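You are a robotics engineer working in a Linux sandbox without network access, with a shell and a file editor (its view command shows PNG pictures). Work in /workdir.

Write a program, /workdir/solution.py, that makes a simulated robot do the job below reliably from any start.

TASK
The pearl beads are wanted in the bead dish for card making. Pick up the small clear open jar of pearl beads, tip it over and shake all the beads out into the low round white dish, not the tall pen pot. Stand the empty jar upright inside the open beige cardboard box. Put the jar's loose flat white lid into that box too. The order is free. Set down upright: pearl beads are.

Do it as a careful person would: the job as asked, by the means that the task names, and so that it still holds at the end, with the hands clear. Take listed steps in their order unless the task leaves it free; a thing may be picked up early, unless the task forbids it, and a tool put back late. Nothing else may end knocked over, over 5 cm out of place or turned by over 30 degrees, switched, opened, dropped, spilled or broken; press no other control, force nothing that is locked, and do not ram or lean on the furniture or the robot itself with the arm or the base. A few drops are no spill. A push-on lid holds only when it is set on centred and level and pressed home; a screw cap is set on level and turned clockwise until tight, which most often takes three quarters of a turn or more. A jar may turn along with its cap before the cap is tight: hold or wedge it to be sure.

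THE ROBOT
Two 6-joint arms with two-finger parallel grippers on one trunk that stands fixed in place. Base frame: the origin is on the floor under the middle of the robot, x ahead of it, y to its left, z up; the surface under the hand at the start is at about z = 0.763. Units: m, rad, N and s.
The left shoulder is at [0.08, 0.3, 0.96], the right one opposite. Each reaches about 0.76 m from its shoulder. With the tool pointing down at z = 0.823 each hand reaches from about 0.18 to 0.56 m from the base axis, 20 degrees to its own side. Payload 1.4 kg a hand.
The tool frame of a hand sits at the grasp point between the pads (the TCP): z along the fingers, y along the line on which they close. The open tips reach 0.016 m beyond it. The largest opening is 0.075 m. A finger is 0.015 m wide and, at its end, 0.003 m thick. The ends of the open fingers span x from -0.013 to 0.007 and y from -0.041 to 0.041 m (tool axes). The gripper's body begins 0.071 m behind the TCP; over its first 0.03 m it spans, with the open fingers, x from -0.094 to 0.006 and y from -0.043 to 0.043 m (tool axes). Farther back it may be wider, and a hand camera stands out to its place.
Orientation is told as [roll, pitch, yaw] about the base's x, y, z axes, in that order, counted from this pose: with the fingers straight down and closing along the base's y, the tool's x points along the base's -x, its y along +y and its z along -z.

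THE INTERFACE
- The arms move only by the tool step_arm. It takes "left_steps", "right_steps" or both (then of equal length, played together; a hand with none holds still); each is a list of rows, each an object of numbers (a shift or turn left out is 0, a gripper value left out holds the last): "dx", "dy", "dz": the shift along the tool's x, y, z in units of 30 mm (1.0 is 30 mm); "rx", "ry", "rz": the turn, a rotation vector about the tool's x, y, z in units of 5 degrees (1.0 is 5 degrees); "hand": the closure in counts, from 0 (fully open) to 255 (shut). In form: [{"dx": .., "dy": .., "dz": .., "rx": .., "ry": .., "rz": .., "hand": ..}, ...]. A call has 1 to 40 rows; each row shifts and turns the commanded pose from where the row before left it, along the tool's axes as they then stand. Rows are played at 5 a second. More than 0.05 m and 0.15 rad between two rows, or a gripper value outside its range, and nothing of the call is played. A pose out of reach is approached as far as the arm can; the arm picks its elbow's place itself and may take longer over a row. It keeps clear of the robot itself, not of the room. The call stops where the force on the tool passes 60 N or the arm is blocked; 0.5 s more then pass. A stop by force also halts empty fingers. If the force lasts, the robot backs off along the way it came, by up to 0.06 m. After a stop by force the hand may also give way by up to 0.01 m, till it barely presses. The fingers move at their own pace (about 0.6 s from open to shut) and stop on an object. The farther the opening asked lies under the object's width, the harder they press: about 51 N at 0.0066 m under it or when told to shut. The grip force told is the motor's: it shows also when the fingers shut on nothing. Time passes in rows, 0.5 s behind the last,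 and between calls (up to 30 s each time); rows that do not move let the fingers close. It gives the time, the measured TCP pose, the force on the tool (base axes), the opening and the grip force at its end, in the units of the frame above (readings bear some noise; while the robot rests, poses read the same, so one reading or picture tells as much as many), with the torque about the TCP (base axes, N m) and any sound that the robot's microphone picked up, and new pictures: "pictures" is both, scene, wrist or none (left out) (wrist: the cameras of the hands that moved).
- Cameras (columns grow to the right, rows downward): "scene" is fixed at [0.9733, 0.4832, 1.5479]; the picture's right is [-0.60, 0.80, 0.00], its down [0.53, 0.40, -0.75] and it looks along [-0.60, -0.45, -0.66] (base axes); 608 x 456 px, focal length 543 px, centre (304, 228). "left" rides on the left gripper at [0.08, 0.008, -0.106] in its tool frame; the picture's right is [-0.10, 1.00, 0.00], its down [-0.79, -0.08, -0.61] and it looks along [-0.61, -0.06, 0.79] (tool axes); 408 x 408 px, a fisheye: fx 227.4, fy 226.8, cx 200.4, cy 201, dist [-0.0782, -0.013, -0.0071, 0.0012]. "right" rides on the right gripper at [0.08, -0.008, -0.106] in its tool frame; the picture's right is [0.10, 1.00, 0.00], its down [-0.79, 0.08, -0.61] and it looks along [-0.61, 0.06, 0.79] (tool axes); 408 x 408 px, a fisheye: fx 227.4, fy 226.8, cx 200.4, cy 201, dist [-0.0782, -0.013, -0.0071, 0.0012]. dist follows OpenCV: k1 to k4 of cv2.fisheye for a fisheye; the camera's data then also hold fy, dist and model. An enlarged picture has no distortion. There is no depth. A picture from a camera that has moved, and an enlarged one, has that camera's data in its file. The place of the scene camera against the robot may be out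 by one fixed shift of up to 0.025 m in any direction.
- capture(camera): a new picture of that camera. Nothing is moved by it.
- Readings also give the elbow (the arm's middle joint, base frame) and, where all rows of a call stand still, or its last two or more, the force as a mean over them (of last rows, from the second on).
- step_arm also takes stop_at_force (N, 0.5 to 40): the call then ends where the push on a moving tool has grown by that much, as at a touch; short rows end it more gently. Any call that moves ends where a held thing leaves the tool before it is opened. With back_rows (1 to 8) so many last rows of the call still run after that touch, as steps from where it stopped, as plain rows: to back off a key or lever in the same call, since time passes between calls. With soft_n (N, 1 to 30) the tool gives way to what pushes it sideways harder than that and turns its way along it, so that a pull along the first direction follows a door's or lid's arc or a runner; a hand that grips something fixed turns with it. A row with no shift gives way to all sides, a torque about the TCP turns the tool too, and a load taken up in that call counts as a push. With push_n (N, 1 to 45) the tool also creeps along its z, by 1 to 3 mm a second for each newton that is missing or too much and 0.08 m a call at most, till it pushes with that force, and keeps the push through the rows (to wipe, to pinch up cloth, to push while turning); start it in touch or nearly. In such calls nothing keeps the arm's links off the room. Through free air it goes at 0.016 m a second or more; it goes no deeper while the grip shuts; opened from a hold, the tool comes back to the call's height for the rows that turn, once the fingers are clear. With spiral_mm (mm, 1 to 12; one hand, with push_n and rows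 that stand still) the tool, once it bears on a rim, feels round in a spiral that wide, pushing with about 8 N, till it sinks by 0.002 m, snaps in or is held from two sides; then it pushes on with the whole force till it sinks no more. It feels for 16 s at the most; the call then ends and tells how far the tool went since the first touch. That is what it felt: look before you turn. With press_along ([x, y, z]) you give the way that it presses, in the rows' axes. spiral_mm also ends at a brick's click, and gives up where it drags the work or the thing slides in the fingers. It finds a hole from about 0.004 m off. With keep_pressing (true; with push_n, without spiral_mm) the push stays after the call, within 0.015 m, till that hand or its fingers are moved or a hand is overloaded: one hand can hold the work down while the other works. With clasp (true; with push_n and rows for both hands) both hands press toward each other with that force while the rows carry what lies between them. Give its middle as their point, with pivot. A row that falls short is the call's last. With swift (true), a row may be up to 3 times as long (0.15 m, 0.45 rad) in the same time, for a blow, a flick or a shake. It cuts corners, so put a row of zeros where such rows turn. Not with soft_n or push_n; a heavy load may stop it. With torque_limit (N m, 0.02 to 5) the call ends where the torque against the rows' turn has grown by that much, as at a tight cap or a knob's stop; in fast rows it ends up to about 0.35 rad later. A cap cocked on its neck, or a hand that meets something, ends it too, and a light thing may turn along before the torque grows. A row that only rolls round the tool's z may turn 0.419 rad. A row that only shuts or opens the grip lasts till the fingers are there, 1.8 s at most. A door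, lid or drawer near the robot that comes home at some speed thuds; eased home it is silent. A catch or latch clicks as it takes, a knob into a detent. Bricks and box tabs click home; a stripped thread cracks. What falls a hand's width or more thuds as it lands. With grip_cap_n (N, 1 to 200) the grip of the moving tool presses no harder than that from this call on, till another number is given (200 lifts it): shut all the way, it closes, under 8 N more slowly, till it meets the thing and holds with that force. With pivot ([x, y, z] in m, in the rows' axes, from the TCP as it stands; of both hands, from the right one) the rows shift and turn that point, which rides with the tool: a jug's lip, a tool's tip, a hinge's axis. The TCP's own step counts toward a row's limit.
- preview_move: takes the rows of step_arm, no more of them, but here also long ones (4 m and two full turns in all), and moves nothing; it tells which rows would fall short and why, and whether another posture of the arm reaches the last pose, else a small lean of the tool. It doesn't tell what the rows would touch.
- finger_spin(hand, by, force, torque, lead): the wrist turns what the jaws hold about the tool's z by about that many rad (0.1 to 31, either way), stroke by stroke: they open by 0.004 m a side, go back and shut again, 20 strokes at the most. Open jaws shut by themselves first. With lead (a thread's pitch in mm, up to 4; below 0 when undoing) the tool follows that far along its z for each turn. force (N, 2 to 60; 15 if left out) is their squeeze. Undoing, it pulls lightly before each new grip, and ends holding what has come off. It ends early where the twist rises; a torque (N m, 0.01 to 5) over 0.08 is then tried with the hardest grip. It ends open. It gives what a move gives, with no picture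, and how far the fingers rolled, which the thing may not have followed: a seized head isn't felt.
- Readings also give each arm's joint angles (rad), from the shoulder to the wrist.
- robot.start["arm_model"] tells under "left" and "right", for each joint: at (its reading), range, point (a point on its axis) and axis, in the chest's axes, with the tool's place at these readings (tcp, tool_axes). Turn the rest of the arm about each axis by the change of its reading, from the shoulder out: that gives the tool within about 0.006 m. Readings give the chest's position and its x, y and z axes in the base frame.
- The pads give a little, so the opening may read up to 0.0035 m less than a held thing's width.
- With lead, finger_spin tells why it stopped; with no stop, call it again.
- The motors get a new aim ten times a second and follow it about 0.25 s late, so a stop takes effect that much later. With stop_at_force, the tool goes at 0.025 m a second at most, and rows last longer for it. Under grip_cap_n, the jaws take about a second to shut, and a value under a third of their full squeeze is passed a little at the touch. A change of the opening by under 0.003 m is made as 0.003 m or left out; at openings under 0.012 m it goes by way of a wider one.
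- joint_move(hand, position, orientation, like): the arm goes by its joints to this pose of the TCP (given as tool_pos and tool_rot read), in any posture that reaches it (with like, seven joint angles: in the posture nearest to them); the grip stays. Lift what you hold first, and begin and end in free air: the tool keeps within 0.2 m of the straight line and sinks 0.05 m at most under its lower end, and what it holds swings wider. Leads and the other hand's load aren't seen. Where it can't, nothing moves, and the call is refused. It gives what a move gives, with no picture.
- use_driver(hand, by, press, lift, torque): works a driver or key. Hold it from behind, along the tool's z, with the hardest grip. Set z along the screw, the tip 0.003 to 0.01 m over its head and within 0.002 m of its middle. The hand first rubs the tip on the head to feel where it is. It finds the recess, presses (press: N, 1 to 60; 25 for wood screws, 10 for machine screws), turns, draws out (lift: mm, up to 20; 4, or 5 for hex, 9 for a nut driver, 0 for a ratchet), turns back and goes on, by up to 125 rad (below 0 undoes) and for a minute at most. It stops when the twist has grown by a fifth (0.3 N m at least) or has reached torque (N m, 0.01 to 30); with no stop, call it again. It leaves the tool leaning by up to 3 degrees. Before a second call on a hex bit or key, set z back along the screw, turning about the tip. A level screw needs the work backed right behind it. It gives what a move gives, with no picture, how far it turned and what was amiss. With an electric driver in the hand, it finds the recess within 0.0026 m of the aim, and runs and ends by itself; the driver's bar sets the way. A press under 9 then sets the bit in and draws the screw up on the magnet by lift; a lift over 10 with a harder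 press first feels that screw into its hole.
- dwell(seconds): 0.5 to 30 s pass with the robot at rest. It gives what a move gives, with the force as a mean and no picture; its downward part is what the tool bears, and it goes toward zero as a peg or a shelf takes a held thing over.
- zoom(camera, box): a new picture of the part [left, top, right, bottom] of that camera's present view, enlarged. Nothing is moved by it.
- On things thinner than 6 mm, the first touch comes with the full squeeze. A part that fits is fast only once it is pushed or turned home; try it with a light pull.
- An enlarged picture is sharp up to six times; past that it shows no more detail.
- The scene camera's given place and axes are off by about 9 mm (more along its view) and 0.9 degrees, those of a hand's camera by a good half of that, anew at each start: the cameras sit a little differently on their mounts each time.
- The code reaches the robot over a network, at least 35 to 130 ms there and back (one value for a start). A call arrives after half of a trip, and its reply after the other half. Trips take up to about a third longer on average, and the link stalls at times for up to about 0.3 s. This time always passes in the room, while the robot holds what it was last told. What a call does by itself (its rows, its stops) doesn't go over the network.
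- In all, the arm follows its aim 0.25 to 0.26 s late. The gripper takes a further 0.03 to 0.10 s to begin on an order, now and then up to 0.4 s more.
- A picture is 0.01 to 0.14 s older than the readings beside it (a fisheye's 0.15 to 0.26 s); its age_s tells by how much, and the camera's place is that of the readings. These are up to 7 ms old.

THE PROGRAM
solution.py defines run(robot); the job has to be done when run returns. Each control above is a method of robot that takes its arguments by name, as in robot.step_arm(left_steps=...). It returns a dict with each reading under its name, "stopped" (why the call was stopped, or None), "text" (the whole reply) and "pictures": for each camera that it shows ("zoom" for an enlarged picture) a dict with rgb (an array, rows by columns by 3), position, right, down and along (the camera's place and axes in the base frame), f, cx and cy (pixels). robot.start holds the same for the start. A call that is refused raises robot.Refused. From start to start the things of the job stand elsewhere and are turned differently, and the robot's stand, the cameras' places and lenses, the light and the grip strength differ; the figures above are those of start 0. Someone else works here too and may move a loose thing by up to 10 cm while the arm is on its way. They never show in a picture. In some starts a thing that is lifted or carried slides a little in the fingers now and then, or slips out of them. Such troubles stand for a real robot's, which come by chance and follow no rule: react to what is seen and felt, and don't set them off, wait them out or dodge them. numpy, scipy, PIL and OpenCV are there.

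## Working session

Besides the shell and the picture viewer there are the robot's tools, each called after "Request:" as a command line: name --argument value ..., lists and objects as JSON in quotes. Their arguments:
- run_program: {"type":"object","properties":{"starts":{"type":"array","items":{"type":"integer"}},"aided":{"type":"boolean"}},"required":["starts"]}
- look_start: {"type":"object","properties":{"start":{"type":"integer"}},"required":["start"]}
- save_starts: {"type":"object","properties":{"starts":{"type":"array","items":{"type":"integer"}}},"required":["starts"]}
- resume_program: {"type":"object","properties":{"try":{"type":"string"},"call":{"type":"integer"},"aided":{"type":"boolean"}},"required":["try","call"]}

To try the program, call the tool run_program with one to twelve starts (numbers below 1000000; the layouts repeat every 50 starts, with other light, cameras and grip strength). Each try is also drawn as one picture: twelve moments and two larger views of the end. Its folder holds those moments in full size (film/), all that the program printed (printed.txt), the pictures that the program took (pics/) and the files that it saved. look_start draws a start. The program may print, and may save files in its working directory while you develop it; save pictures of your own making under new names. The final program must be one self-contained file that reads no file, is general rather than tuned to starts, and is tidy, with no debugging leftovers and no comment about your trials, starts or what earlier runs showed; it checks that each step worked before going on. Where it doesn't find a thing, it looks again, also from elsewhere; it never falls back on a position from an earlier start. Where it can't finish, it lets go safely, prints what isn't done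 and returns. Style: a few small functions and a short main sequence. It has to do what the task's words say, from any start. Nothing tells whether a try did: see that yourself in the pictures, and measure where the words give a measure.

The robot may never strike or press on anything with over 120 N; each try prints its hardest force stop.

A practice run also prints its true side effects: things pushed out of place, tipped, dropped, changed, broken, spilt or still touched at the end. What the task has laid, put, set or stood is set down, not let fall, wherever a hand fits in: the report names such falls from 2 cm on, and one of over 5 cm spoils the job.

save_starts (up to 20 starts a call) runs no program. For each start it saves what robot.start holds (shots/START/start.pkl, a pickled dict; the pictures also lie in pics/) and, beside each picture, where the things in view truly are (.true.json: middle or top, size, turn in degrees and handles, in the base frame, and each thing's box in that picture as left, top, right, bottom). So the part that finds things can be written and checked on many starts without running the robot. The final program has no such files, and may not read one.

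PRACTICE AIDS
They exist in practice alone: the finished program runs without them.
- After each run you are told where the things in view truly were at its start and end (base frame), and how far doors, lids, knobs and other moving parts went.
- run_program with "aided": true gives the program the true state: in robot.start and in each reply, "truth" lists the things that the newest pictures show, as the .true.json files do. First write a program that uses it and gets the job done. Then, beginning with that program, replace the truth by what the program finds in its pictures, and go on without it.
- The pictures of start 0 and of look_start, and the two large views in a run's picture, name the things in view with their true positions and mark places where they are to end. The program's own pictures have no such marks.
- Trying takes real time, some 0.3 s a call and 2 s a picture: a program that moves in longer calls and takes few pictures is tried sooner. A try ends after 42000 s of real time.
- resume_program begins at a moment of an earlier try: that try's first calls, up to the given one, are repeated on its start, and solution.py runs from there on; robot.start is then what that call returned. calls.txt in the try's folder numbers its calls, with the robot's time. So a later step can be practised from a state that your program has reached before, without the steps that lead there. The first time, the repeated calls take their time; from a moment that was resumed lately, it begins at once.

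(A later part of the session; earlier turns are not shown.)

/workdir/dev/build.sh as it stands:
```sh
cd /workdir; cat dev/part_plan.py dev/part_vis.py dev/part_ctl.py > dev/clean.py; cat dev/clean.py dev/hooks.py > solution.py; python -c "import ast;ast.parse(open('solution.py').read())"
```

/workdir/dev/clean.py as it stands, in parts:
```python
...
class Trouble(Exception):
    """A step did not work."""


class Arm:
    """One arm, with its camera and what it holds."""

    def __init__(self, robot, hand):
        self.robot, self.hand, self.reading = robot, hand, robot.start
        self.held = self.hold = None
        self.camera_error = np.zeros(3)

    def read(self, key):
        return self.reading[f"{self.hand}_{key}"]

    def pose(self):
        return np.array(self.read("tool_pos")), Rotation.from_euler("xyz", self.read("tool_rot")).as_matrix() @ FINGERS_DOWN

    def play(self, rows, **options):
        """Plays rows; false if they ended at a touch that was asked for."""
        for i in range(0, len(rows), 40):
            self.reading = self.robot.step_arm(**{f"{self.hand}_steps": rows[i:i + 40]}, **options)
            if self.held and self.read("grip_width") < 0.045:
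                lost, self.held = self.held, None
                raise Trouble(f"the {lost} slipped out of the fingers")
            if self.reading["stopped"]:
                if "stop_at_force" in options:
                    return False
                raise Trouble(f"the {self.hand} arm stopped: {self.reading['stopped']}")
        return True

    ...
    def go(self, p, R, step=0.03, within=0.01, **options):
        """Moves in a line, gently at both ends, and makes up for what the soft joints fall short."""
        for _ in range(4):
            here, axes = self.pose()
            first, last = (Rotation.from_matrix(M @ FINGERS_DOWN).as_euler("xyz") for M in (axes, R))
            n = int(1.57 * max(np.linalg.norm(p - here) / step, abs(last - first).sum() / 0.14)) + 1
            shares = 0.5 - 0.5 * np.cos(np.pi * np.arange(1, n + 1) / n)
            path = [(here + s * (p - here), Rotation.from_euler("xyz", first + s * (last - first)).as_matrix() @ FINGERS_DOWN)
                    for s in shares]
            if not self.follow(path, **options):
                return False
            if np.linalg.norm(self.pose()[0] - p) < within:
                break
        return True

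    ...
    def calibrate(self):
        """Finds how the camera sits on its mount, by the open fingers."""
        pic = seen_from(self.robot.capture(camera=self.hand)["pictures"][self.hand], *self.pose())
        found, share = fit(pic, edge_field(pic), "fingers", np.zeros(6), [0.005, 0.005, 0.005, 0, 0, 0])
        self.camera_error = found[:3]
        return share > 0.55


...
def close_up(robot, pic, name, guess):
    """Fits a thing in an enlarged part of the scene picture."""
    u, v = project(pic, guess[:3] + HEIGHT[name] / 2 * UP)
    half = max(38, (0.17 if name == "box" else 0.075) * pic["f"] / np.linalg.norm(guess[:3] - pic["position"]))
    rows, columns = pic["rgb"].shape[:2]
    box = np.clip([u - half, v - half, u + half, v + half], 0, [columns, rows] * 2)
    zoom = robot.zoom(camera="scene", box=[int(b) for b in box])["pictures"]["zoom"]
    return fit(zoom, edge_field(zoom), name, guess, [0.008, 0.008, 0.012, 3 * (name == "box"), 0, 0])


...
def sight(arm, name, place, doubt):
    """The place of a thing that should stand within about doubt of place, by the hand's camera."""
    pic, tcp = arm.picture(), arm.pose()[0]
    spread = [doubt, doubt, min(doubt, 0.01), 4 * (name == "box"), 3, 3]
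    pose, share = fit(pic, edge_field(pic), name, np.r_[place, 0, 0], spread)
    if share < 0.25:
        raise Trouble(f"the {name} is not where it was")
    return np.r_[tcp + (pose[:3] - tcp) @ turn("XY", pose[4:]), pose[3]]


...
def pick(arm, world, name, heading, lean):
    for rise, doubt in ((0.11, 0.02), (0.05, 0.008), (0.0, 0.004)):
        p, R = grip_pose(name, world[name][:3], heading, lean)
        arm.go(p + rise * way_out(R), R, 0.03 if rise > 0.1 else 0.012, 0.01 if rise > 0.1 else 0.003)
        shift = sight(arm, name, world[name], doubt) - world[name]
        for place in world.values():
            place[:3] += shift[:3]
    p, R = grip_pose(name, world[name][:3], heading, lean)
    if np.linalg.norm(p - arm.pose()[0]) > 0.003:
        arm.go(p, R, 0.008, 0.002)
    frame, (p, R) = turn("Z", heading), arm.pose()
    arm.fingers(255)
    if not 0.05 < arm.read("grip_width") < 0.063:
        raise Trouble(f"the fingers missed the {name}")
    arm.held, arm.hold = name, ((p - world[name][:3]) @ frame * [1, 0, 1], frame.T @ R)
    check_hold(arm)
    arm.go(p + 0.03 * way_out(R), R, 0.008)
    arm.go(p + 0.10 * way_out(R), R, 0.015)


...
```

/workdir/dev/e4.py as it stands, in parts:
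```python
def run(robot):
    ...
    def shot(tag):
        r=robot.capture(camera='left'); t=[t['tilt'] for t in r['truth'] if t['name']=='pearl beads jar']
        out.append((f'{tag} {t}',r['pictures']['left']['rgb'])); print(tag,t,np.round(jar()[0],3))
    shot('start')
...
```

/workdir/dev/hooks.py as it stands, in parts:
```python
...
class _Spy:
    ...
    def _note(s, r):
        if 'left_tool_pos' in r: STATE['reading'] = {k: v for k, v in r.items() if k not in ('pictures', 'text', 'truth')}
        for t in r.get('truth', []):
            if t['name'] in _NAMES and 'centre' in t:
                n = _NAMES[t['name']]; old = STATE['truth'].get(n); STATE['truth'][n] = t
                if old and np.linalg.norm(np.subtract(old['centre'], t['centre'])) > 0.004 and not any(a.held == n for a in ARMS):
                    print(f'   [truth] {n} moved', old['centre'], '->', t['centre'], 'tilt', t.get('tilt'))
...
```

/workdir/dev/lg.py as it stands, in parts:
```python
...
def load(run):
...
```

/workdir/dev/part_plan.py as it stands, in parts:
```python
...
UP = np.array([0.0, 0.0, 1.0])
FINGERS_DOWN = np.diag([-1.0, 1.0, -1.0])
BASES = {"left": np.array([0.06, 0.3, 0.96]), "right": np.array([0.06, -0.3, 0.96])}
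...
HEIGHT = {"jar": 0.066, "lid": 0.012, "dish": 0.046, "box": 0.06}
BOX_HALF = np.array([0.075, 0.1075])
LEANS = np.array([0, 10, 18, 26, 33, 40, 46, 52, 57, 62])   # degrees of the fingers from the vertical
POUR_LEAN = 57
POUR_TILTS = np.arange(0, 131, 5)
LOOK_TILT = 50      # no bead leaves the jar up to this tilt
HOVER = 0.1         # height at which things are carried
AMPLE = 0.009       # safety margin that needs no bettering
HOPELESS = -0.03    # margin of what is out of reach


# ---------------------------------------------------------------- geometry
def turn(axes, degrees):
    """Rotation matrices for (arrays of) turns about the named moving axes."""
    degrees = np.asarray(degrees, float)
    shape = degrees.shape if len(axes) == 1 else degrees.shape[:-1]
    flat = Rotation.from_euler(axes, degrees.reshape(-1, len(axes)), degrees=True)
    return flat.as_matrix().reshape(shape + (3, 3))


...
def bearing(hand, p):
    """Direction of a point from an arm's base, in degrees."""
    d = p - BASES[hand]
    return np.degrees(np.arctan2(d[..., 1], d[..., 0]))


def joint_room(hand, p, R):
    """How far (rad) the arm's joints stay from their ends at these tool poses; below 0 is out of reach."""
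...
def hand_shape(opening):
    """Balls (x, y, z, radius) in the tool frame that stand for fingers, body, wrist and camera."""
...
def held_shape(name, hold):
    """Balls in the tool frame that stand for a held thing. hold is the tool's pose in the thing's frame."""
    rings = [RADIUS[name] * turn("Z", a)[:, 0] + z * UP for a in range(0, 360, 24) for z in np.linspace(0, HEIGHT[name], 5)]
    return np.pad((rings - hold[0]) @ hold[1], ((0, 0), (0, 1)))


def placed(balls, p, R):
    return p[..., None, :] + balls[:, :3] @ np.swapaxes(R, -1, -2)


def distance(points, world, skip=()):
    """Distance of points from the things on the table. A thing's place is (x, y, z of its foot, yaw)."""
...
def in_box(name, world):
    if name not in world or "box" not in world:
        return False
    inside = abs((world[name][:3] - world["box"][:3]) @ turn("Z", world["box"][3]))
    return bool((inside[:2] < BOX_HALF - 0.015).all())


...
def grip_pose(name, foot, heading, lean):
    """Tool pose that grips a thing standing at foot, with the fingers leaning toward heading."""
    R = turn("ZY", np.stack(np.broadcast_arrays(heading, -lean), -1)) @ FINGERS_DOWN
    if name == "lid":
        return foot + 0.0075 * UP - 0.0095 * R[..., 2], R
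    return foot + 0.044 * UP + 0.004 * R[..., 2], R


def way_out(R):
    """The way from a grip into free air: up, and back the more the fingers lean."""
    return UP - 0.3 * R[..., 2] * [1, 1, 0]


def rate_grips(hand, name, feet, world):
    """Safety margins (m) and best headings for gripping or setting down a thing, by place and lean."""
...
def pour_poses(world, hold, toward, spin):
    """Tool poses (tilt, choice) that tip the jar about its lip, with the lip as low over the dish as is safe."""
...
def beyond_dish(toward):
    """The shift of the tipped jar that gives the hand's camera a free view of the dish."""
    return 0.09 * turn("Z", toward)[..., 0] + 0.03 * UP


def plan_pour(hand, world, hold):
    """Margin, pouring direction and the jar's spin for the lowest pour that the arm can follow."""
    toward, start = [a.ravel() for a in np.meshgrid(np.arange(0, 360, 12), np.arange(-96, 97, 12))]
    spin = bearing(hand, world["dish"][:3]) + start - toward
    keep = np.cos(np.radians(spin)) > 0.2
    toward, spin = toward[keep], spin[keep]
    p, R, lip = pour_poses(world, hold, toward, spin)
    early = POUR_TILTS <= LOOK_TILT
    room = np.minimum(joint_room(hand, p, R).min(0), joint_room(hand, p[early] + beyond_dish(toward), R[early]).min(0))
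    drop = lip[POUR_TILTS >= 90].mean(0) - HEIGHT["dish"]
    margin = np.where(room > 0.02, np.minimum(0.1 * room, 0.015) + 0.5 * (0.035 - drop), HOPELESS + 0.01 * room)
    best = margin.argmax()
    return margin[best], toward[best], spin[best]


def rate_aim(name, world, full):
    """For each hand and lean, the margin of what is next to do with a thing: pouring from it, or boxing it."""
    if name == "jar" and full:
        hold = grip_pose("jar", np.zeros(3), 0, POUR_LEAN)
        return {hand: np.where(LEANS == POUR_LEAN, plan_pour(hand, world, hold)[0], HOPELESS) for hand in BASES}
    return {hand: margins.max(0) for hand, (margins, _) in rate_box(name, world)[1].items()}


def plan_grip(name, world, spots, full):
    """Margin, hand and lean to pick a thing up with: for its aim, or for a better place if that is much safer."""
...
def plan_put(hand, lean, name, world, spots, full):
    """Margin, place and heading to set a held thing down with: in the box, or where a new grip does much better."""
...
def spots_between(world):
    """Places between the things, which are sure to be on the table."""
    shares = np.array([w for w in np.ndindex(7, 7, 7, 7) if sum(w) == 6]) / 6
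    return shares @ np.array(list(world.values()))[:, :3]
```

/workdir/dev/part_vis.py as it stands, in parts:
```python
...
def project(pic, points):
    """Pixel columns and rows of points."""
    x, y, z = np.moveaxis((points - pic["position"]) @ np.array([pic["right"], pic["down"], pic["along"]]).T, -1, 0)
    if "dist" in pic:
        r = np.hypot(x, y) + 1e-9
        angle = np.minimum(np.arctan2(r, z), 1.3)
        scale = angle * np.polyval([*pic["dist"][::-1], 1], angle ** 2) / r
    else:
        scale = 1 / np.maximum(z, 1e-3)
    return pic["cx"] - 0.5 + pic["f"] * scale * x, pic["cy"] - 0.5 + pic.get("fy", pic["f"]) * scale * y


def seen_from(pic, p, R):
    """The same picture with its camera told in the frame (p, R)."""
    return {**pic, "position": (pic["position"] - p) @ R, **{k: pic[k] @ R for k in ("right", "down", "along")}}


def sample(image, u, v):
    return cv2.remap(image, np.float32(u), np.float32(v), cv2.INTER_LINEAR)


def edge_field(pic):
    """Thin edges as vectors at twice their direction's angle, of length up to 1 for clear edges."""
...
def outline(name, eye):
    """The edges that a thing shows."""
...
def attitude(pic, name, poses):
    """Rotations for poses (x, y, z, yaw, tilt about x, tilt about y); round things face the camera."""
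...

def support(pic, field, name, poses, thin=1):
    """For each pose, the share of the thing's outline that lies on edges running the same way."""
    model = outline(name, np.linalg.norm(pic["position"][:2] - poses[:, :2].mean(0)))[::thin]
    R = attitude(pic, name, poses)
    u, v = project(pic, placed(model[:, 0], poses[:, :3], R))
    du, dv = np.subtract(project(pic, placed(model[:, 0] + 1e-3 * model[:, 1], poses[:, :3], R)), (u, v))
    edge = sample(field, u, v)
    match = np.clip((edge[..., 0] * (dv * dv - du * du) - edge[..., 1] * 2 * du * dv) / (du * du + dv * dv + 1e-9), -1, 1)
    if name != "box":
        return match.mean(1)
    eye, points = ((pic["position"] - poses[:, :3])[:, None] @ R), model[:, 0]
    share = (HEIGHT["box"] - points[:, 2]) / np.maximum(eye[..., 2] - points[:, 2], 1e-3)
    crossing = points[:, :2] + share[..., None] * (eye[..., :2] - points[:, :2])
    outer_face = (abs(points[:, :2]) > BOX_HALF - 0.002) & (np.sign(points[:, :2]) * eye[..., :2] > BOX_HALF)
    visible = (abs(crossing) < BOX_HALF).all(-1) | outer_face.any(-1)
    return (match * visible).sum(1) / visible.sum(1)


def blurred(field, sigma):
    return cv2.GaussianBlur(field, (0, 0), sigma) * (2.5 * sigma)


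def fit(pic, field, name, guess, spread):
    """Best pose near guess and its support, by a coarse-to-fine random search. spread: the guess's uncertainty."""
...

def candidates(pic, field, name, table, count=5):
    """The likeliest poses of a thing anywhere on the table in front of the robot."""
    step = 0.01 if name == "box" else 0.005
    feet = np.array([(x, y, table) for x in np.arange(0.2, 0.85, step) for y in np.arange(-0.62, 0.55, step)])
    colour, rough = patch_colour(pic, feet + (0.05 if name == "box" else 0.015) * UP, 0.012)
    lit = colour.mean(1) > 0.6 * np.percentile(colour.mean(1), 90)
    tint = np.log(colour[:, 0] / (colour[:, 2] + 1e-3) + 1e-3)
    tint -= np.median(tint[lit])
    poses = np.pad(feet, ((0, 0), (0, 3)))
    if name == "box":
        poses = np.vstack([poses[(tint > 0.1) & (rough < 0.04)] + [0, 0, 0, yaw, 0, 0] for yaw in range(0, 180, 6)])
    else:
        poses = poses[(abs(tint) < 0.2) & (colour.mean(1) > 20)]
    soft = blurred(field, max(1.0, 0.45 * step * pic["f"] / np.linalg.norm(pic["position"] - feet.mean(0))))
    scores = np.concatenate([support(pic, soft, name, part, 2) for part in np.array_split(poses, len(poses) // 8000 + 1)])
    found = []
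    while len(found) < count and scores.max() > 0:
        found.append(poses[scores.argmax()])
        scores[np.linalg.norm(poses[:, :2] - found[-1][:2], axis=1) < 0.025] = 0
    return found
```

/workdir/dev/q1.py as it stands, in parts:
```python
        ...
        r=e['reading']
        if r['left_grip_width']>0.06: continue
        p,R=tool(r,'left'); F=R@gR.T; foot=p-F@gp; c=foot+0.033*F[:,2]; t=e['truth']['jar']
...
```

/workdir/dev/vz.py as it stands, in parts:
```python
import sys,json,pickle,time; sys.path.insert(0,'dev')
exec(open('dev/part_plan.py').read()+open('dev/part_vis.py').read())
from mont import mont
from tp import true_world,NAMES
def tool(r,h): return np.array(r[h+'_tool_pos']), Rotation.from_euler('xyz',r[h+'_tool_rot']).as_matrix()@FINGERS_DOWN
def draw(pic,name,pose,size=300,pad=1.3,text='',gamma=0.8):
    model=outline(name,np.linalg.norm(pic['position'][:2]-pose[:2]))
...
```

```bash
cd /workdir; python - <<'E'
s=open('dev/part_plan.py').read()
s=s.replace("POUR_LEAN = 57\n","")
s=s.replace('''        hold = grip_pose("jar", np.zeros(3), 0, POUR_LEAN)
        return {hand: np.where(LEANS == POUR_LEAN, plan_pour(hand, world, hold)[0], HOPELESS) for hand in BASES}
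''','''        holds = [grip_pose("jar", np.zeros(3), 0, lean) if lean > 55 else None for lean in LEANS]
        return {hand: [plan_pour(hand, world, hold)[0] if hold else HOPELESS for hold in holds] for hand in BASES}
''')
s=s.replace("np.minimum(0.1 * room, 0.015) + 0.5 * (0.035 - drop), HOPELESS + 0.01 * room)","np.minimum(0.1 * room, 0.014) + 0.3 * (0.048 - drop), HOPELESS)")
open('dev/part_plan.py','w').write(s)

s=open('dev/part_vis.py').read()
old=s[s.index('def support('):s.index('def blurred(')]
new='''def support(pic, field, name, poses, thin=1):
    """For each pose, the share of the thing's outline that lies on edges running the same way."""
    model = outline(name, np.linalg.norm(pic["position"][:2] - poses[:, :2].mean(0)))[::thin]
    R = attitude(pic, name, poses)
    u, v = project(pic, placed(model[:, 0], poses[:, :3], R))
    du, dv = np.subtract(project(pic, placed(model[:, 0] + 1e-3 * model[:, 1], poses[:, :3], R)), (u, v))
    edge = sample(field, u, v)
    match = np.clip((edge[..., 0] * (dv * dv - du * du) - edge[..., 1] * 2 * du * dv) / (du * du + dv * dv + 1e-9), -1, 1)
    counts = np.ones_like(match)
    if name == "box":
        eye, points = ((pic["position"] - poses[:, :3])[:, None] @ R), model[:, 0]
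        share = (HEIGHT["box"] - points[:, 2]) / np.maximum(eye[..., 2] - points[:, 2], 1e-3)
        crossing = points[:, :2] + share[..., None] * (eye[..., :2] - points[:, :2])
        outer_face = (abs(points[:, :2]) > BOX_HALF - 0.002) & (np.sign(points[:, :2]) * eye[..., :2] > BOX_HALF)
        counts = counts * ((abs(crossing) < BOX_HALF).all(-1) | outer_face.any(-1))
    hidden = 1 - sample(pic["free"], u, v) if "free" in pic else 0
    return ((match + 0.3 * hidden) * counts).sum(1) / counts.sum(1)


'''
s=s.replace(old,new)
s=s.replace('''def candidates(pic, field, name, table, count=5):
    """The likeliest poses of a thing anywhere on the table in front of the robot."""
    step = 0.01 if name == "box" else 0.005
    feet = np.array([(x, y, table) for x in np.arange(0.2, 0.85, step) for y in np.arange(-0.62, 0.55, step)])
''','''def candidates(pic, field, name, area, count=5):
    """The likeliest poses of a thing in an area of the table: its middle and how far it runs in x and y."""
    step = 0.01 if name == "box" else 0.005
    feet = area[0] + np.array([(x, y, 0) for x in np.arange(-area[1], area[1], step) for y in np.arange(-area[2], area[2], step)])
''')
s=s.replace('''    soft = blurred(field, max''','''    if not len(poses):
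        return []
    soft = blurred(field, max''')
s+='''

def bead_likeness(pic):
    """How much the low corner of the tipped jar looks as if a bead lay there. The camera is told in the jar's frame."""
    centres = np.array([r * turn("Z", a)[:, 0] + z * UP for r in np.arange(0.019, 0.0255, 0.001)
                        for a in np.arange(-70, 71, 1.5) for z in np.arange(0.005, 0.0115, 0.0005)])
    u, v = project(pic, centres[:, None])
    radius = pic["f"] * BEAD_RADIUS / np.linalg.norm(centres - pic["position"], axis=1)[:, None]
    a = np.linspace(0, 2 * np.pi, 24, endpoint=False)
    edge = sample(blurred(edge_field(pic), 0.8), u + radius * np.cos(a), v + radius * np.sin(a))
    return (edge[..., 0] * np.cos(2 * a) + edge[..., 1] * np.sin(2 * a)).mean(1).max()
'''
open('dev/part_vis.py','w').write(s)
s=open('dev/part_plan.py').read()
s=s.replace("BOX_HALF = np.array([0.075, 0.1075])\n","BOX_HALF = np.array([0.075, 0.1075])\nBEAD_RADIUS = 0.004\nWORK_AREA = (np.array([0.52, -0.04, 0.76]), 0.33, 0.6)\n")
open('dev/part_plan.py','w').write(s)
E
cat > dev/part_ctl.py <<'E'


# ---------------------------------------------------------------- the arms
class Trouble(Exception):
    """A step did not work."""


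class Arm:
    """One arm, with its camera and what it holds."""

    def __init__(self, robot, hand):
        self.robot, self.hand, self.reading = robot, hand, robot.start
        self.held = self.hold = self.camera_error = None

    def read(self, key):
        return self.reading[f"{self.hand}_{key}"]

    def pose(self):
        return np.array(self.read("tool_pos")), Rotation.from_euler("xyz", self.read("tool_rot")).as_matrix() @ FINGERS_DOWN

    def held_frame(self):
        """Foot and axes of the held thing."""
        p, R = self.pose()
        axes = R @ self.hold[1].T
        return p - axes @ self.hold[0], axes

    def holding_pose(self, foot, heading):
        axes = turn("Z", heading)
        return foot[:3] + axes @ self.hold[0], axes @ self.hold[1]

    def lean(self):
        """Which of the LEANS the fingers have against the held thing."""
        return abs(LEANS - np.degrees(np.arccos(-self.hold[1][2, 2]))).argmin()

    def play(self, rows, **options):
        """Plays rows; false if they ended at a touch that was asked for."""
        for i in range(0, len(rows), 40):
            self.reading = self.robot.step_arm(**{f"{self.hand}_steps": rows[i:i + 40]}, **options)
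            if self.held and self.read("grip_width") < 0.045:
                raise Trouble(f"the {self.held} slipped out of the fingers")
            if self.reading["stopped"] and "stop_at_force" in options:
                return False
            if self.reading["stopped"]:
                raise Trouble(f"the {self.hand} arm stopped: {self.reading['stopped']}")
        return True

    def follow(self, poses, **options):
        (p, R), rows = self.pose(), []
        for next_p, next_R in poses:
            step = [*((next_p - p) @ R / 0.03), *Rotation.from_matrix(R.T @ next_R).as_rotvec(degrees=True) / 5]
            n = int(max(np.linalg.norm(step[:3]), np.linalg.norm(step[3:])) / 1.62) + 1
            rows += [dict(zip(("dx", "dy", "dz", "rx", "ry", "rz"), (float(s) / n for s in step)))] * n
            p, R = next_p, next_R
        return self.play(rows, **options)

    def go(self, p, R, step=0.03, within=0.01):
        """Moves in a line, gently at both ends, and makes up for what the soft joints fall short."""
        for _ in range(4):
            here, axes = self.pose()
            first, last = (Rotation.from_matrix(M @ FINGERS_DOWN).as_euler("xyz") for M in (axes, R))
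            n = int(1.57 * max(np.linalg.norm(p - here) / step, np.linalg.norm(last - first) / 0.13)) + 1
            shares = 0.5 - 0.5 * np.cos(np.pi * np.arange(1, n + 1) / n)
            self.follow([(here + s * (p - here), Rotation.from_euler("xyz", first + s * (last - first)).as_matrix() @ FINGERS_DOWN)
                         for s in shares])
            if np.linalg.norm(self.pose()[0] - p) < within:
                break

    def go_toward(self, p, R, offset, **options):
        """Goes to p plus as much of offset as the arm reaches."""
        ends = p + np.linspace(1, 0, 11)[:, None] * offset
        self.go(ends[np.minimum(joint_room(self.hand, ends, R), 0.03).argmax()], R, **options)

    def lower(self, floor):
        """Lowers the hand till it is borne, but not below floor. A stop counts once a second try gains nothing."""
        for _ in range(6):
            p, R = self.pose()
            depths = np.arange(0.003, max(p[2] - floor, 0.015), 0.003)
            self.follow([(p - depth * UP, R) for depth in depths], stop_at_force=9)
            if self.reading["stopped"] and p[2] - self.pose()[0][2] < 0.004:
                return True
            if self.pose()[0][2] < floor:
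                break
        return False

    def fingers(self, opening):
        self.play([{"hand": round(255 * (1 - opening / 0.075))}] * 2)

    def picture(self, blank_held=True):
        """The hand's view, from where its camera truly sits, with the hand and its load blanked out."""
        pic, (p, R) = self.robot.capture(camera=self.hand)["pictures"][self.hand], self.pose()
        pic["position"] = pic["position"] - R @ self.camera_error
        free = cv2.circle(np.zeros(pic["rgb"].shape[:2], np.float32), (round(pic["cx"]), round(pic["cy"])), VIEW_RADIUS, 1, -1)
        balls = hand_shape(self.read("grip_width"))
        balls = balls[balls[:, 2] > -0.1]
        parts = [balls[balls[:, 1] > 0.025], balls[balls[:, 1] < -0.025], balls[balls[:, 2] < -0.07]]
        for part in parts + ([held_shape(self.held, self.hold)] if self.held and blank_held else []):
            cv2.fillConvexPoly(free, cv2.convexHull(np.int32(np.stack(project(pic, placed(part, p, R)), -1))), 0)
        return {**pic, "free": cv2.erode(free, np.ones((7, 7), np.uint8))}

    def calibrate(self):
        """Finds how the camera sits on its mount, by the open fingers."""
        pic = seen_from(self.robot.capture(camera=self.hand)["pictures"][self.hand], *self.pose())
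        return fit(pic, edge_field(pic), "fingers", np.zeros(6), [0.005, 0.005, 0.005, 0, 0, 0])


VIEW_RADIUS = 225


def park(arm, wide=False):
    """Takes a hand up and out of the way, with what it holds upright."""
    p, R = arm.pose()
    if p[2] < 0.89:
        arm.go_toward(p, R, (0.9 - p[2]) * way_out(R), step=0.015)
    heading = np.sign(BASES[arm.hand][1]) * (75 if wide else 35)
    R = turn("Z", heading) @ (arm.hold[1] if arm.held else FINGERS_DOWN)
    arm.go(BASES[arm.hand] + turn("Z", heading) @ [0.24, 0, 0.02] + 0.24 * (R[:, 2] + UP) * [1, 1, -0.4], R, 0.045, 0.03)


def look_at(arms, point):
    """Takes the nearer free hand to where its camera looks down on a point, and returns that arm."""
    arm = min((arm for arm in arms if not arm.held), key=lambda arm: np.linalg.norm(point - BASES[arm.hand]))
    R = grip_pose("lid", point, bearing(arm.hand, point), LEANS)[1]
    p = point + 0.14 * UP - 0.09 * R[..., 2] * [1, 1, 0]
    i = np.minimum(joint_room(arm.hand, p, R), 0.1).argmax()
    for other in arms:
        if other is not arm:
            park(other)
    arm.go(p[i], R[i], 0.04)
    return arm


# ---------------------------------------------------------------- finding things
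class Table:
    """What is known of the things. A place is (x, y, z of the foot, yaw), as the arms reckon."""

    def __init__(self):
        self.world, self.spots, self.full = {}, None, True
        self.scene_error, self.landmark, self.ruled_out = np.zeros(3), None, []

    def note(self, name, place):
        """Takes a new place for a thing; the box takes along what is in it."""
        if name == "box" and name in self.world:
            old = self.world[name]
            yaw = (place[3] - old[3] + 90) % 180 - 90
            for other in ("jar", "lid"):
                if in_box(other, self.world):
                    self.world[other][:3] = place[:3] + turn("Z", yaw) @ (self.world[other] - old)[:3]
            place = np.r_[place[:3], old[3] + yaw]
        self.world[name] = place

    def shift(self, by):
        """Follows the arms' own error of position, which is the same for all things near by."""
        self.scene_error += by
        for place in [*self.world.values(), *self.spots]:
            place[:3] += by


def spread_of(name, doubt, tilt):
    return [doubt, doubt, min(doubt, 0.011), 3.5 * (name == "box"), tilt, tilt]


def close_up(robot, pic, name, guess):
    """Fits a thing in an enlarged part of the scene picture."""
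    u, v = project(pic, guess[:3] + HEIGHT[name] / 2 * UP)
    half = max(38, (0.17 if name == "box" else 0.075) * pic["f"] / np.linalg.norm(guess[:3] - pic["position"]))
    rows, columns = pic["rgb"].shape[:2]
    if not (0 < u < columns and 0 < v < rows):
        return guess, 0
    box = np.clip([u - half, v - half, u + half, v + half], 0, [columns, rows] * 2)
    zoom = robot.zoom(camera="scene", box=[int(b) for b in box])["pictures"]["zoom"]
    return fit(zoom, edge_field(zoom), name, guess, spread_of(name, 0.01, 0))


def survey(robot, table, names, found):
    """Adds the things that the scene camera shows to found, at the places that it tells."""
    pic = robot.capture(camera="scene")["pictures"]["scene"]
    field = edge_field(pic)
    for name in names:
        guesses = candidates(pic, field, name, WORK_AREA)
        if name in table.world:
            guesses.append(np.r_[table.world[name] - np.r_[table.scene_error, 0], 0, 0])
        options = sorted((fit(pic, field, name, guess, spread_of(name, 0.005, 0)) for guess in guesses), key=lambda o: -o[1])
        taken = {**found, **{name: place for other, place in table.ruled_out[-3:] if other == name}}
        options = [guess for guess, _ in options if distance(guess[:3] + 0.005 * UP, taken) > 0.012]
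        best = (None, SEEN)
        for guess in options[:3]:
            best = max(best, close_up(robot, pic, name, guess), key=lambda o: o[1])
            if best[1] > SURE:
                break
        if best[0] is not None:
            ray = best[0][:3] - pic["position"]
            found[name] = np.r_[pic["position"] + ray * (WORK_AREA[0][2] - pic["position"][2]) / ray[2], best[0][3]]


SEEN, SURE = 0.42, 0.58


def sight(arm, pic, name, place, doubt):
    """Place and support of a thing within about doubt of place, in the hand's picture."""
    pose, share = fit(pic, edge_field(pic), name, np.r_[place[:4], 0, 0], spread_of(name, doubt, 3))
    tcp = arm.pose()[0]
    return np.r_[tcp + (pose[:3] - tcp) @ turn("XY", pose[4:]), pose[3]], share


def search(arm, pic, name, area):
    """The same for a thing anywhere in an area."""
    options = [sight(arm, pic, name, guess, 0.01) for guess in candidates(pic, edge_field(pic), name, area, 4)]
    return max(options, key=lambda o: o[1], default=(None, 0))


def look_around(robot, arms, table):
    """Finds what stands on the table: by the scene camera, again with the arms farther off, then by the hands."""
    held, world, found = [arm.held for arm in arms], table.world, {}
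    names = [name for name in ("box", "dish", "jar", "lid") if name not in held and not in_box(name, world)]
    for wide in (False, True):
        if any(name not in found and not (wide and name in world) for name in names):
            for arm in arms:
                park(arm, wide)
            survey(robot, table, [name for name in names if name not in found], found)
    if table.landmark in found:
        table.shift((world[table.landmark] - found[table.landmark])[:3] - table.scene_error)
    table.landmark = None
    for name, place in found.items():
        table.note(name, place + np.r_[table.scene_error, 0])
    lookouts = [world["box"][:3]] if "box" in world else []
    for point in lookouts + [WORK_AREA[0] + [x, y, 0] for x, y in ((0, 0.12), (-0.08, 0.32), (0.1, -0.05), (-0.08, -0.28))]:
        missing = [name for name in names if name not in world]
        if missing:
            arm = look_at(arms, point)
            pic = arm.picture()
            for name in missing:
                place, share = search(arm, pic, name, (point, 0.2, 0.2))
                if share > SURE:
                    table.note(name, place)
    if any(name not in world for name in names):
        raise Trouble("not found: " + ", ".join(name for name in names if name not in world))
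    if table.spots is None:
        table.spots = spots_between(world)


def home_in(arm, table, name, doubt):
    """Measures a thing's place with the hand's camera; if it stands well off, all has to be looked over again."""
    pic, old = arm.picture(), table.world[name].copy()
    place, share = sight(arm, pic, name, old, doubt)
    if share < SURE and doubt > 0.01:
        place, share = max((place, share), search(arm, pic, name, (old[:3], 0.13, 0.13)), key=lambda o: o[1])
    if share < SEEN:
        if doubt > 0.01:
            table.ruled_out.append((name, table.world.pop(name) - np.r_[table.scene_error, 0]))
        raise Trouble(f"the {name} is not where it was")
    if np.linalg.norm((place - old)[:2]) > 0.03:
        table.note(name, place)
        table.landmark = name
        raise Trouble(f"the {name} stands elsewhere")
    table.shift((place - old)[:3])
    table.note(name, place)


def check_hold(arm):
    """Looks whether the held thing has slid in the fingers, and follows it."""
    pic = seen_from(arm.picture(blank_held=False), *arm.held_frame())
    field = edge_field(pic)
    _, unmoved = fit(pic, field, arm.held, np.zeros(6), [0.001, 0.001, 0.001, 0, 0.7, 1])
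    pose, moved = fit(pic, field, arm.held, np.zeros(6), [0.006, 0.001, 0.006, 0, 0.7, 7])
    if moved > unmoved + 0.05:
        tilt = turn("XY", pose[4:])
        arm.hold = (arm.hold[0] - pose[:3]) @ tilt, tilt.T @ arm.hold[1]


# ---------------------------------------------------------------- handling
def pick(arms, table, name):
    """Picks a thing up, with the hand and grip that suit what follows, and returns that arm."""
    world = table.world
    margin, hand, lean = plan_grip(name, world, table.spots, table.full)
    arm = next(arm for arm in arms if arm.hand == hand)
    for other in arms:
        if other is not arm:
            park(other)

    def best_grip():
        margins, headings = rate_grips(hand, name, [world[name]], world)
        return margins[0, lean], headings[0, lean]

    def approach(rise, step, within):
        p, R = grip_pose(name, world[name][:3], heading, LEANS[lean])
        arm.go_toward(p, R, rise * way_out(R), step=step, within=within)

    heading = best_grip()[1]
    approach(HOVER + 0.01, 0.035, 0.01)
    home_in(arm, table, name, 0.02)
    margin, heading = best_grip()
    if margin < -0.008:
        table.landmark = name
        raise Trouble(f"no safe grip on the {name}")
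    approach(HOVER, 0.02, 0.01)
    for rise, doubt in ((0.015 + HEIGHT[name] / 2, 0.008), (0.004, 0.004)):
        approach(rise, 0.012, 0.003)
        home_in(arm, table, name, doubt)
    approach(0, 0.008, 0.0025)
    axes, (p, R) = turn("Z", heading), arm.pose()
    arm.fingers(0)
    if not 0.05 < arm.read("grip_width") < 0.063:
        raise Trouble(f"the fingers missed the {name}")
    arm.held, arm.hold = name, ((p - world[name][:3]) @ axes * [1, 0, 1], axes.T @ R)
    arm.go_toward(p, R, HOVER * way_out(R), step=0.012)
    check_hold(arm)
    return arm


def let_go(arm):
    """Opens the fingers a little, draws them up and away, and opens them fully."""
    arm.held = None
    arm.fingers(0.069)
    p, R = arm.pose()
    arm.go_toward(p, R, HOVER * way_out(R), step=0.012)
    arm.fingers(0.075)


def set_down(arm, table, spot, heading):
    """Sets the held thing on a spot, feeling for the surface."""
    p, R = arm.holding_pose(spot, heading)
    arm.go_toward(p, R, HOVER * way_out(R), within=0.005)
    arm.go(p + 0.02 * UP, R, 0.012, 0.003)
    if not arm.lower(p[2] - 0.03):
        raise Trouble(f"nothing bears the {arm.held}")
    table.world[arm.held] = np.r_[arm.held_frame()[0], 0]
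    let_go(arm)


def put(arm, table):
    """Sets the held thing into the box, or on the way to its aim where a new grip is needed."""
    name, world = arm.held, table.world
    margin, spot, heading = plan_put(arm.hand, arm.lean(), name, world, table.spots, table.full)
    boxed = in_box(name, {**world, name: spot})
    p, R = arm.holding_pose(spot, heading)
    arm.go_toward(p + HOVER * way_out(R), R, boxed * (0.02 * UP - 0.1 * R[:, 2] * [1, 1, 0]))
    check_hold(arm)
    if boxed:
        home_in(arm, table, "box", 0.015)
    margin, spot, heading = plan_put(arm.hand, arm.lean(), name, world, table.spots, table.full)
    if margin < -0.008:
        raise Trouble(f"no safe place for the {name}")
    set_down(arm, table, spot, heading)
    if not in_box(name, world):
        home_in(arm, table, name, 0.008)


def pour(arm, table, shake):
    """Tips the jar out over the dish, shakes it, and looks whether a bead is left."""
    _, toward, spin = plan_pour(arm.hand, table.world, arm.hold)
    look = LOOK_TILT // 5

    def path():
        p, R, _ = pour_poses(table.world, arm.hold, toward, spin)
        return list(zip(p[:, 0], R[:, 0]))

    start = [(p + beyond_dish(toward), R) for p, R in path()[:look + 1]]
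    arm.go(*start[0], 0.02)
    arm.follow(start[1:])
    try:
        arm.go(*start[-1])
        check_hold(arm)
        home_in(arm, table, "dish", 0.015)
        poses = path()
        arm.go(*poses[look], 0.012, 0.004)
        arm.follow(poses[look + 1:look + 4])
        for pose in poses[look + 4:]:
            arm.go(*pose, 0.005, 0.005)
        p, R = poses[-1]
        for swing in np.array([shake, shake + 0.002])[:, None] * turn("Z", toward)[:, 0]:
            arm.picture()
            arm.follow([(p + swing, R), (p - swing, R)] * 4 + [(p, R)])
            arm.go(p, R, 0.005, 0.005)
        arm.picture()
        arm.follow(poses[-2:look - 1:-1])
        arm.go(*poses[look])
        likeness = bead_likeness(seen_from(arm.picture(blank_held=False), *arm.held_frame()))
        print("bead likeness", likeness)
        table.full = likeness > 0.4
    finally:
        foot, axes = arm.held_frame()
        tilt = np.degrees(np.arccos(axes[2, 2]))
        back = turn("Z", toward) @ turn("Y", -tilt) @ turn("Z", -toward)
        if arm.read("grip_width") > 0.045:
            arm.go(arm.pose()[0] + 0.04 * UP, back @ arm.pose()[1])


def check_box(arms, table):
    """Looks into the box from above; what is not seen there has to be found anew."""
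    arm = look_at(arms, table.world["box"][:3])
    home_in(arm, table, "box", 0.015)
    pic = arm.picture()
    for name in ("lid", "jar"):
        if in_box(name, table.world):
            place, share = sight(arm, pic, name, table.world.pop(name), 0.01)
            if share > SEEN:
                table.note(name, place)
    park(arm)


def recover(arms, table):
    """Frees the fingers that hold nothing."""
    for arm in arms:
        arm.reading = arm.robot.dwell(seconds=1)
        if arm.held and arm.read("grip_width") < 0.045:
            table.world[arm.held] = np.r_[arm.held_frame()[0][:2], table.spots[0, 2], 0]
            arm.held = None
        if not arm.held:
            arm.fingers(0.075)


def undone(table):
    jobs = {"emptying the jar into the dish": not table.full,
            "standing the jar in the box": in_box("jar", table.world), "putting the lid in the box": in_box("lid", table.world)}
    return [job for job, done in jobs.items() if not done]


def next_step(robot, arms, table):
    """Takes the lid, or else the jar, one move nearer to its end."""
    look_around(robot, arms, table)
    arm = next((arm for arm in arms if arm.held), None) or pick(arms, table, "jar" if in_box("lid", table.world) else "lid")
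    name = arm.held
    if name == "jar" and table.full:
        margin = plan_pour(arm.hand, table.world, arm.hold)[0]
        if margin >= AMPLE or margin + 0.004 >= plan_put(arm.hand, arm.lean(), name, table.world, table.spots, True)[0]:
            for shake in (0.01, 0.013, 0.016):
                if table.full:
                    pour(arm, table, shake)
            table.full = False
    put(arm, table)
    if in_box(name, table.world):
        check_box(arms, table)


def run(robot):
    arms, table = [Arm(robot, hand) for hand in BASES], Table()
    for arm in arms:
        arm.camera_error = arm.calibrate()[0][:3]
    for _ in range(12):
        if not undone(table):
            break
        try:
            next_step(robot, arms, table)
        except Trouble as trouble:
            print("Trouble:", trouble)
            recover(arms, table)
    print("Not done:", undone(table))
E
python - <<'E'
import pickle,numpy as np
for s in (0,5,9):
    p=pickle.load(open(f'/workdir/shots/{s}/start.pkl','rb'))['pictures']['left']; g=p['rgb'].mean(2); yy,xx=np.mgrid[:408,:408]; r=np.hypot(xx-p['cx'],yy-p['cy'])
    print([ (k,int(np.percentile(g[(r>=k)&(r<k+3)],80))) for k in range(200,250,5)])
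E
cat runs/006_start3/calls.txt | sed -n '1,12p'
```

```text
[(200, 160), (205, 160), (210, 160), (215, 161), (220, 135), (225, 1), (230, 1), (235, 1), (240, 1), (245, 1)]
[(200, 187), (205, 188), (210, 190), (215, 190), (220, 137), (225, 0), (230, 0), (235, 0), (240, 0), (245, 0)]
[(200, 206), (205, 207), (210, 198), (215, 187), (220, 144), (225, 0), (230, 0), (235, 0), (240, 0), (245, 0)]
1 0.1 s capture
2 2.8 s step_arm
3 2.9 s capture
4 4.1 s step_arm
5 6.3 s step_arm
6 6.5 s capture
7 8.9 s zoom
8 10.5 s zoom
9 11.8 s zoom
10 12.8 s zoom
11 20.5 s step_arm
12 20.6 s capture
```

```bash
cd /workdir; wc -l dev/part_*.py; grep -n "VIEW_RADIUS\|^SEEN" dev/part_*.py; tail -20 dev/part_ctl.py; tail -12 dev/part_vis.py; python -c "
import pickle
s=pickle.load(open('shots/0/start.pkl','rb')); print([k for k in s])"
```

```text
  447 dev/part_ctl.py
  250 dev/part_plan.py
  168 dev/part_vis.py
  865 total
dev/part_ctl.py:92:        free = cv2.circle(np.zeros(pic["rgb"].shape[:2], np.float32), (round(pic["cx"]), round(pic["cy"])), VIEW_RADIUS, 1, -1)
dev/part_ctl.py:106:VIEW_RADIUS = 225
dev/part_ctl.py:195:SEEN, SURE = 0.42, 0.58
                    pour(arm, table, shake)
            table.full = False
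    put(arm, table)
    if in_box(name, table.world):
        check_box(arms, table)


def run(robot):
    arms, table = [Arm(robot, hand) for hand in BASES], Table()
    for arm in arms:
        arm.camera_error = arm.calibrate()[0][:3]
    for _ in range(12):
        if not undone(table):
            break
        try:
            next_step(robot, arms, table)
        except Trouble as trouble:
            print("Trouble:", trouble)
            recover(arms, table)
    print("Not done:", undone(table))
    return found


def bead_likeness(pic):
    """How much the low corner of the tipped jar looks as if a bead lay there. The camera is told in the jar's frame."""
    centres = np.array([r * turn("Z", a)[:, 0] + z * UP for r in np.arange(0.019, 0.0255, 0.001)
                        for a in np.arange(-70, 71, 1.5) for z in np.arange(0.005, 0.0115, 0.0005)])
    u, v = project(pic, centres[:, None])
    radius = pic["f"] * BEAD_RADIUS / np.linalg.norm(centres - pic["position"], axis=1)[:, None]
    a = np.linspace(0, 2 * np.pi, 24, endpoint=False)
    edge = sample(blurred(edge_field(pic), 0.8), u + radius * np.cos(a), v + radius * np.sin(a))
    return (edge[..., 0] * np.cos(2 * a) + edge[..., 1] * np.sin(2 * a)).mean(1).max()
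['stopped', 'text', 'time_s', 'left_tool_pos', 'left_tool_rot', 'left_contact_force', 'left_ft_torque', 'left_grip_width', 'left_grasp_force', 'left_joint angles', 'left_elbow', 'right_tool_pos', 'right_tool_rot', 'right_contact_force', 'right_ft_torque', 'right_grip_width', 'right_grasp_force', 'right_joint angles', 'right_elbow', 'chest position', 'chest axes', 'pictures', 'arm_model']
```

```bash
cd /workdir; python - <<'E'
s=open('dev/part_ctl.py').read()
s=s.replace('VIEW_RADIUS = 225\n\n\n','').replace('SEEN, SURE = 0.42, 0.58\n\n\n','').replace('        print("bead likeness", likeness)\n','')
open('dev/part_ctl.py','w').write(s)
s=open('dev/part_plan.py').read()
s=s.replace("HOPELESS = -0.03    # margin of what is out of reach\n","HOPELESS = -0.03    # margin of what is out of reach\nSEEN, SURE = 0.42, 0.58     # shares of an outline that have to show in a picture\nVIEW_RADIUS = 220   # pixels of a hand camera's round picture\n")
open('dev/part_plan.py','w').write(s)
E
cat > dev/hooks.py <<'E'


# ================= development hooks
import pickle, traceback, time, sys
LOG, LINES, ARMS = [], [], []
STATE = dict(truth={}, reading=None, call=0)
_NAMES = {'pearl beads jar': 'jar', 'bead dish': 'dish', 'jar lid': 'lid', 'card box': 'box'}
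np.set_printoptions(precision=3, suppress=True, linewidth=200)
_print = print
def say(*a, loud=False):
    line = f"#{STATE['call']} " + ' '.join(str(x) for x in a); LINES.append(('! ' if loud else '  ') + line)
    if loud: _print(line[:150])
def print(*a): say(*a, loud=True)
def mm(v): return np.round(np.asarray(v, float) * 1000).astype(int).tolist()
def true_place(n):
    t = STATE['truth'].get(n)
    return t and np.array([*t['centre'][:2], t['foot_top_z'][0]])
class _Spy:
    def __init__(s, r): s._r = r; s.start = r.start; s.Refused = r.Refused; s._note(r.start)
    def _note(s, r):
        if 'left_tool_pos' in r: STATE['reading'] = {k: v for k, v in r.items() if k not in ('pictures', 'text', 'truth')}
        for t in r.get('truth', []):
            if t['name'] in _NAMES and 'centre' in t:
                n = _NAMES[t['name']]; old = STATE['truth'].get(n); STATE['truth'][n] = t
                if old and np.linalg.norm(np.subtract(old['centre'], t['centre'])) > 0.0025 and not any(a.held == n for a in ARMS):
                    say('[truth]', n, 'moved by', mm(np.subtract(t['centre'], old['centre'])), 'tilt', t.get('tilt'))
    def __getattr__(s, k):
        f = getattr(s._r, k)
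        def g(*a, **kw):
            r = f(*a, **kw); STATE['call'] += 1; s._note(r)
            if r.get('stopped') and 'stop_at_force' not in kw: say('[stopped]', r['stopped'])
            for line in r.get('text', '').split('\n'):
                if 'sound' in line or 'heard' in line or 'micro' in line or 'short' in line: say('[text]', line[:200])
            if k == 'step_arm': LOG.append(dict(kind='move', id=STATE['call'], reading=STATE['reading'], kw=kw))
            if 'pictures' in r and r['pictures'] and k in ('capture', 'zoom'):
                for p in r['pictures'].values(): p['id'] = STATE['call']; LOG.append(dict(kind='pic', pic=dict(p), id=STATE['call'], reading=STATE['reading'], truth=dict(STATE['truth']), holds={a.hand: a.hold for a in ARMS if a.held}))
            return r
        return g
def wrap(owner, name):
    def deco(g):
        old = owner[name] if isinstance(owner, dict) else getattr(owner, name)
        new = lambda *a, **k: g(old, *a, **k)
        owner.__setitem__(name, new) if isinstance(owner, dict) else setattr(owner, name, new)
    return deco
G = globals()
@wrap(Arm, '__init__')
def _(old, s, *a): old(s, *a); ARMS.append(s)
def callers():
    return [f.name for f in traceback.extract_stack() if f.name not in ('_', '<lambda>', '<genexpr>', '<listcomp>', 'callers')][::-1]
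@wrap(G, 'fit')
def _(old, pic, field, name, guess, spread):
    pose, share = old(pic, field, name, guess, spread); who = callers()[:3]
    LOG.append(dict(kind='fit', who=who[0], by=who, id=pic.get('id'), cam={k: v for k, v in pic.items() if k not in ('rgb', 'free')}, free=np.packbits(pic['free'] > 0.5) if 'free' in pic else None,
                    name=name, guess=np.array(guess), spread=spread, pose=pose, share=share, truth=dict(STATE['truth']), reading=STATE['reading']))
    if who[0] != 'survey':
        t = true_place(name); off = f'off {mm(pose[:3] - t)}' if t is not None and who[0] in ('close_up', 'sight') else ''
        say('<'.join(who), name, f'{share:.2f} d={mm((pose - guess)[:3])} {np.round(pose[3:], 1)}', off)
    return pose, share
@wrap(Arm, 'fingers')
def _(old, s, o):
    old(s, o); say(f"t={s.reading['time_s']} fingers {s.hand} {o} w={s.read('grip_width')} F={s.read('contact_force')}")
@wrap(Arm, 'follow')
def _(old, s, poses, **k):
    room = joint_room(s.hand, np.array([p for p, R in poses]), np.array([R for p, R in poses]))
    if room.min() < -0.02 and 'stop_at_force' not in k: say('[reach]', '<'.join(callers()[:3]), s.hand, np.round(room.min(), 2), 'end', np.round(room[-1], 2))
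    z = s.pose()[0][2]; r = old(s, poses, **k)
    if 'stop_at_force' in k: say('lower dz', mm(s.pose()[0][2] - z), 'stopped' if not r else 'free', 'F', s.read('contact_force'), 'true foot', true_place(s.held), STATE['truth'].get(s.held, {}).get('tilt'))
    return r
for _n in ('plan_grip', 'plan_put'):
    @wrap(G, _n)
    def _(old, *a, _n=_n):
        r = old(*a); say(_n, [x for x in a if isinstance(x, str)], mm(r[0]), *r[1:]); return r
@wrap(G, 'pour')
def _(old, arm, table, shake):
    say('POUR', arm.hand, shake, plan_pour(arm.hand, table.world, arm.hold)); return old(arm, table, shake)
@wrap(G, 'bead_likeness')
def _(old, pic):
    r = old(pic); say('bead likeness', round(float(r), 2)); LOG.append(dict(kind='bead', id=pic['id'], cam={k: v for k, v in pic.items() if k not in ('rgb', 'free')}, value=r)); return r
@wrap(G, 'run')
def _(old, robot):
    try: old(_Spy(robot))
    except Exception: _print(traceback.format_exc()[-900:]); LINES.append(traceback.format_exc())
    for e in LOG:
        if e['kind'] == 'pic': e['pic']['rgb'] = cv2.imencode('.png', e['pic']['rgb'])[1]
    pickle.dump(LOG, open('log.pkl', 'wb')); open('detail.txt', 'w').write('\n'.join(LINES) + '\n')
E
cat > dev/lg.py <<'E'
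exec(open('dev/vz.py').read())
np.set_printoptions(precision=3, suppress=True, linewidth=200)
def load(run,kind='fit'):
    L=pickle.load(open(run+'/log.pkl','rb')); pics={}; fits=[]
    for e in L:
        e['run']=run.split('/')[-1]
        if e['kind']=='pic': e['pic']['rgb']=cv2.imdecode(e['pic']['rgb'],1); pics[e['id']]=e
        elif e['kind']==kind:
            if 'cam' in e:
                rgb=pics[e['id']]['pic']['rgb']; e['pic']={**e['cam'],'rgb':rgb}
                if e.get('free') is not None: e['pic']['free']=np.float32(np.unpackbits(e['free'])[:rgb[...,0].size].reshape(rgb.shape[:2]))
            fits.append(e)
    return pics,fits
E
bash dev/build.sh; python -c "import solution"; rm -rf __pycache__
```

```text
(no output)
```

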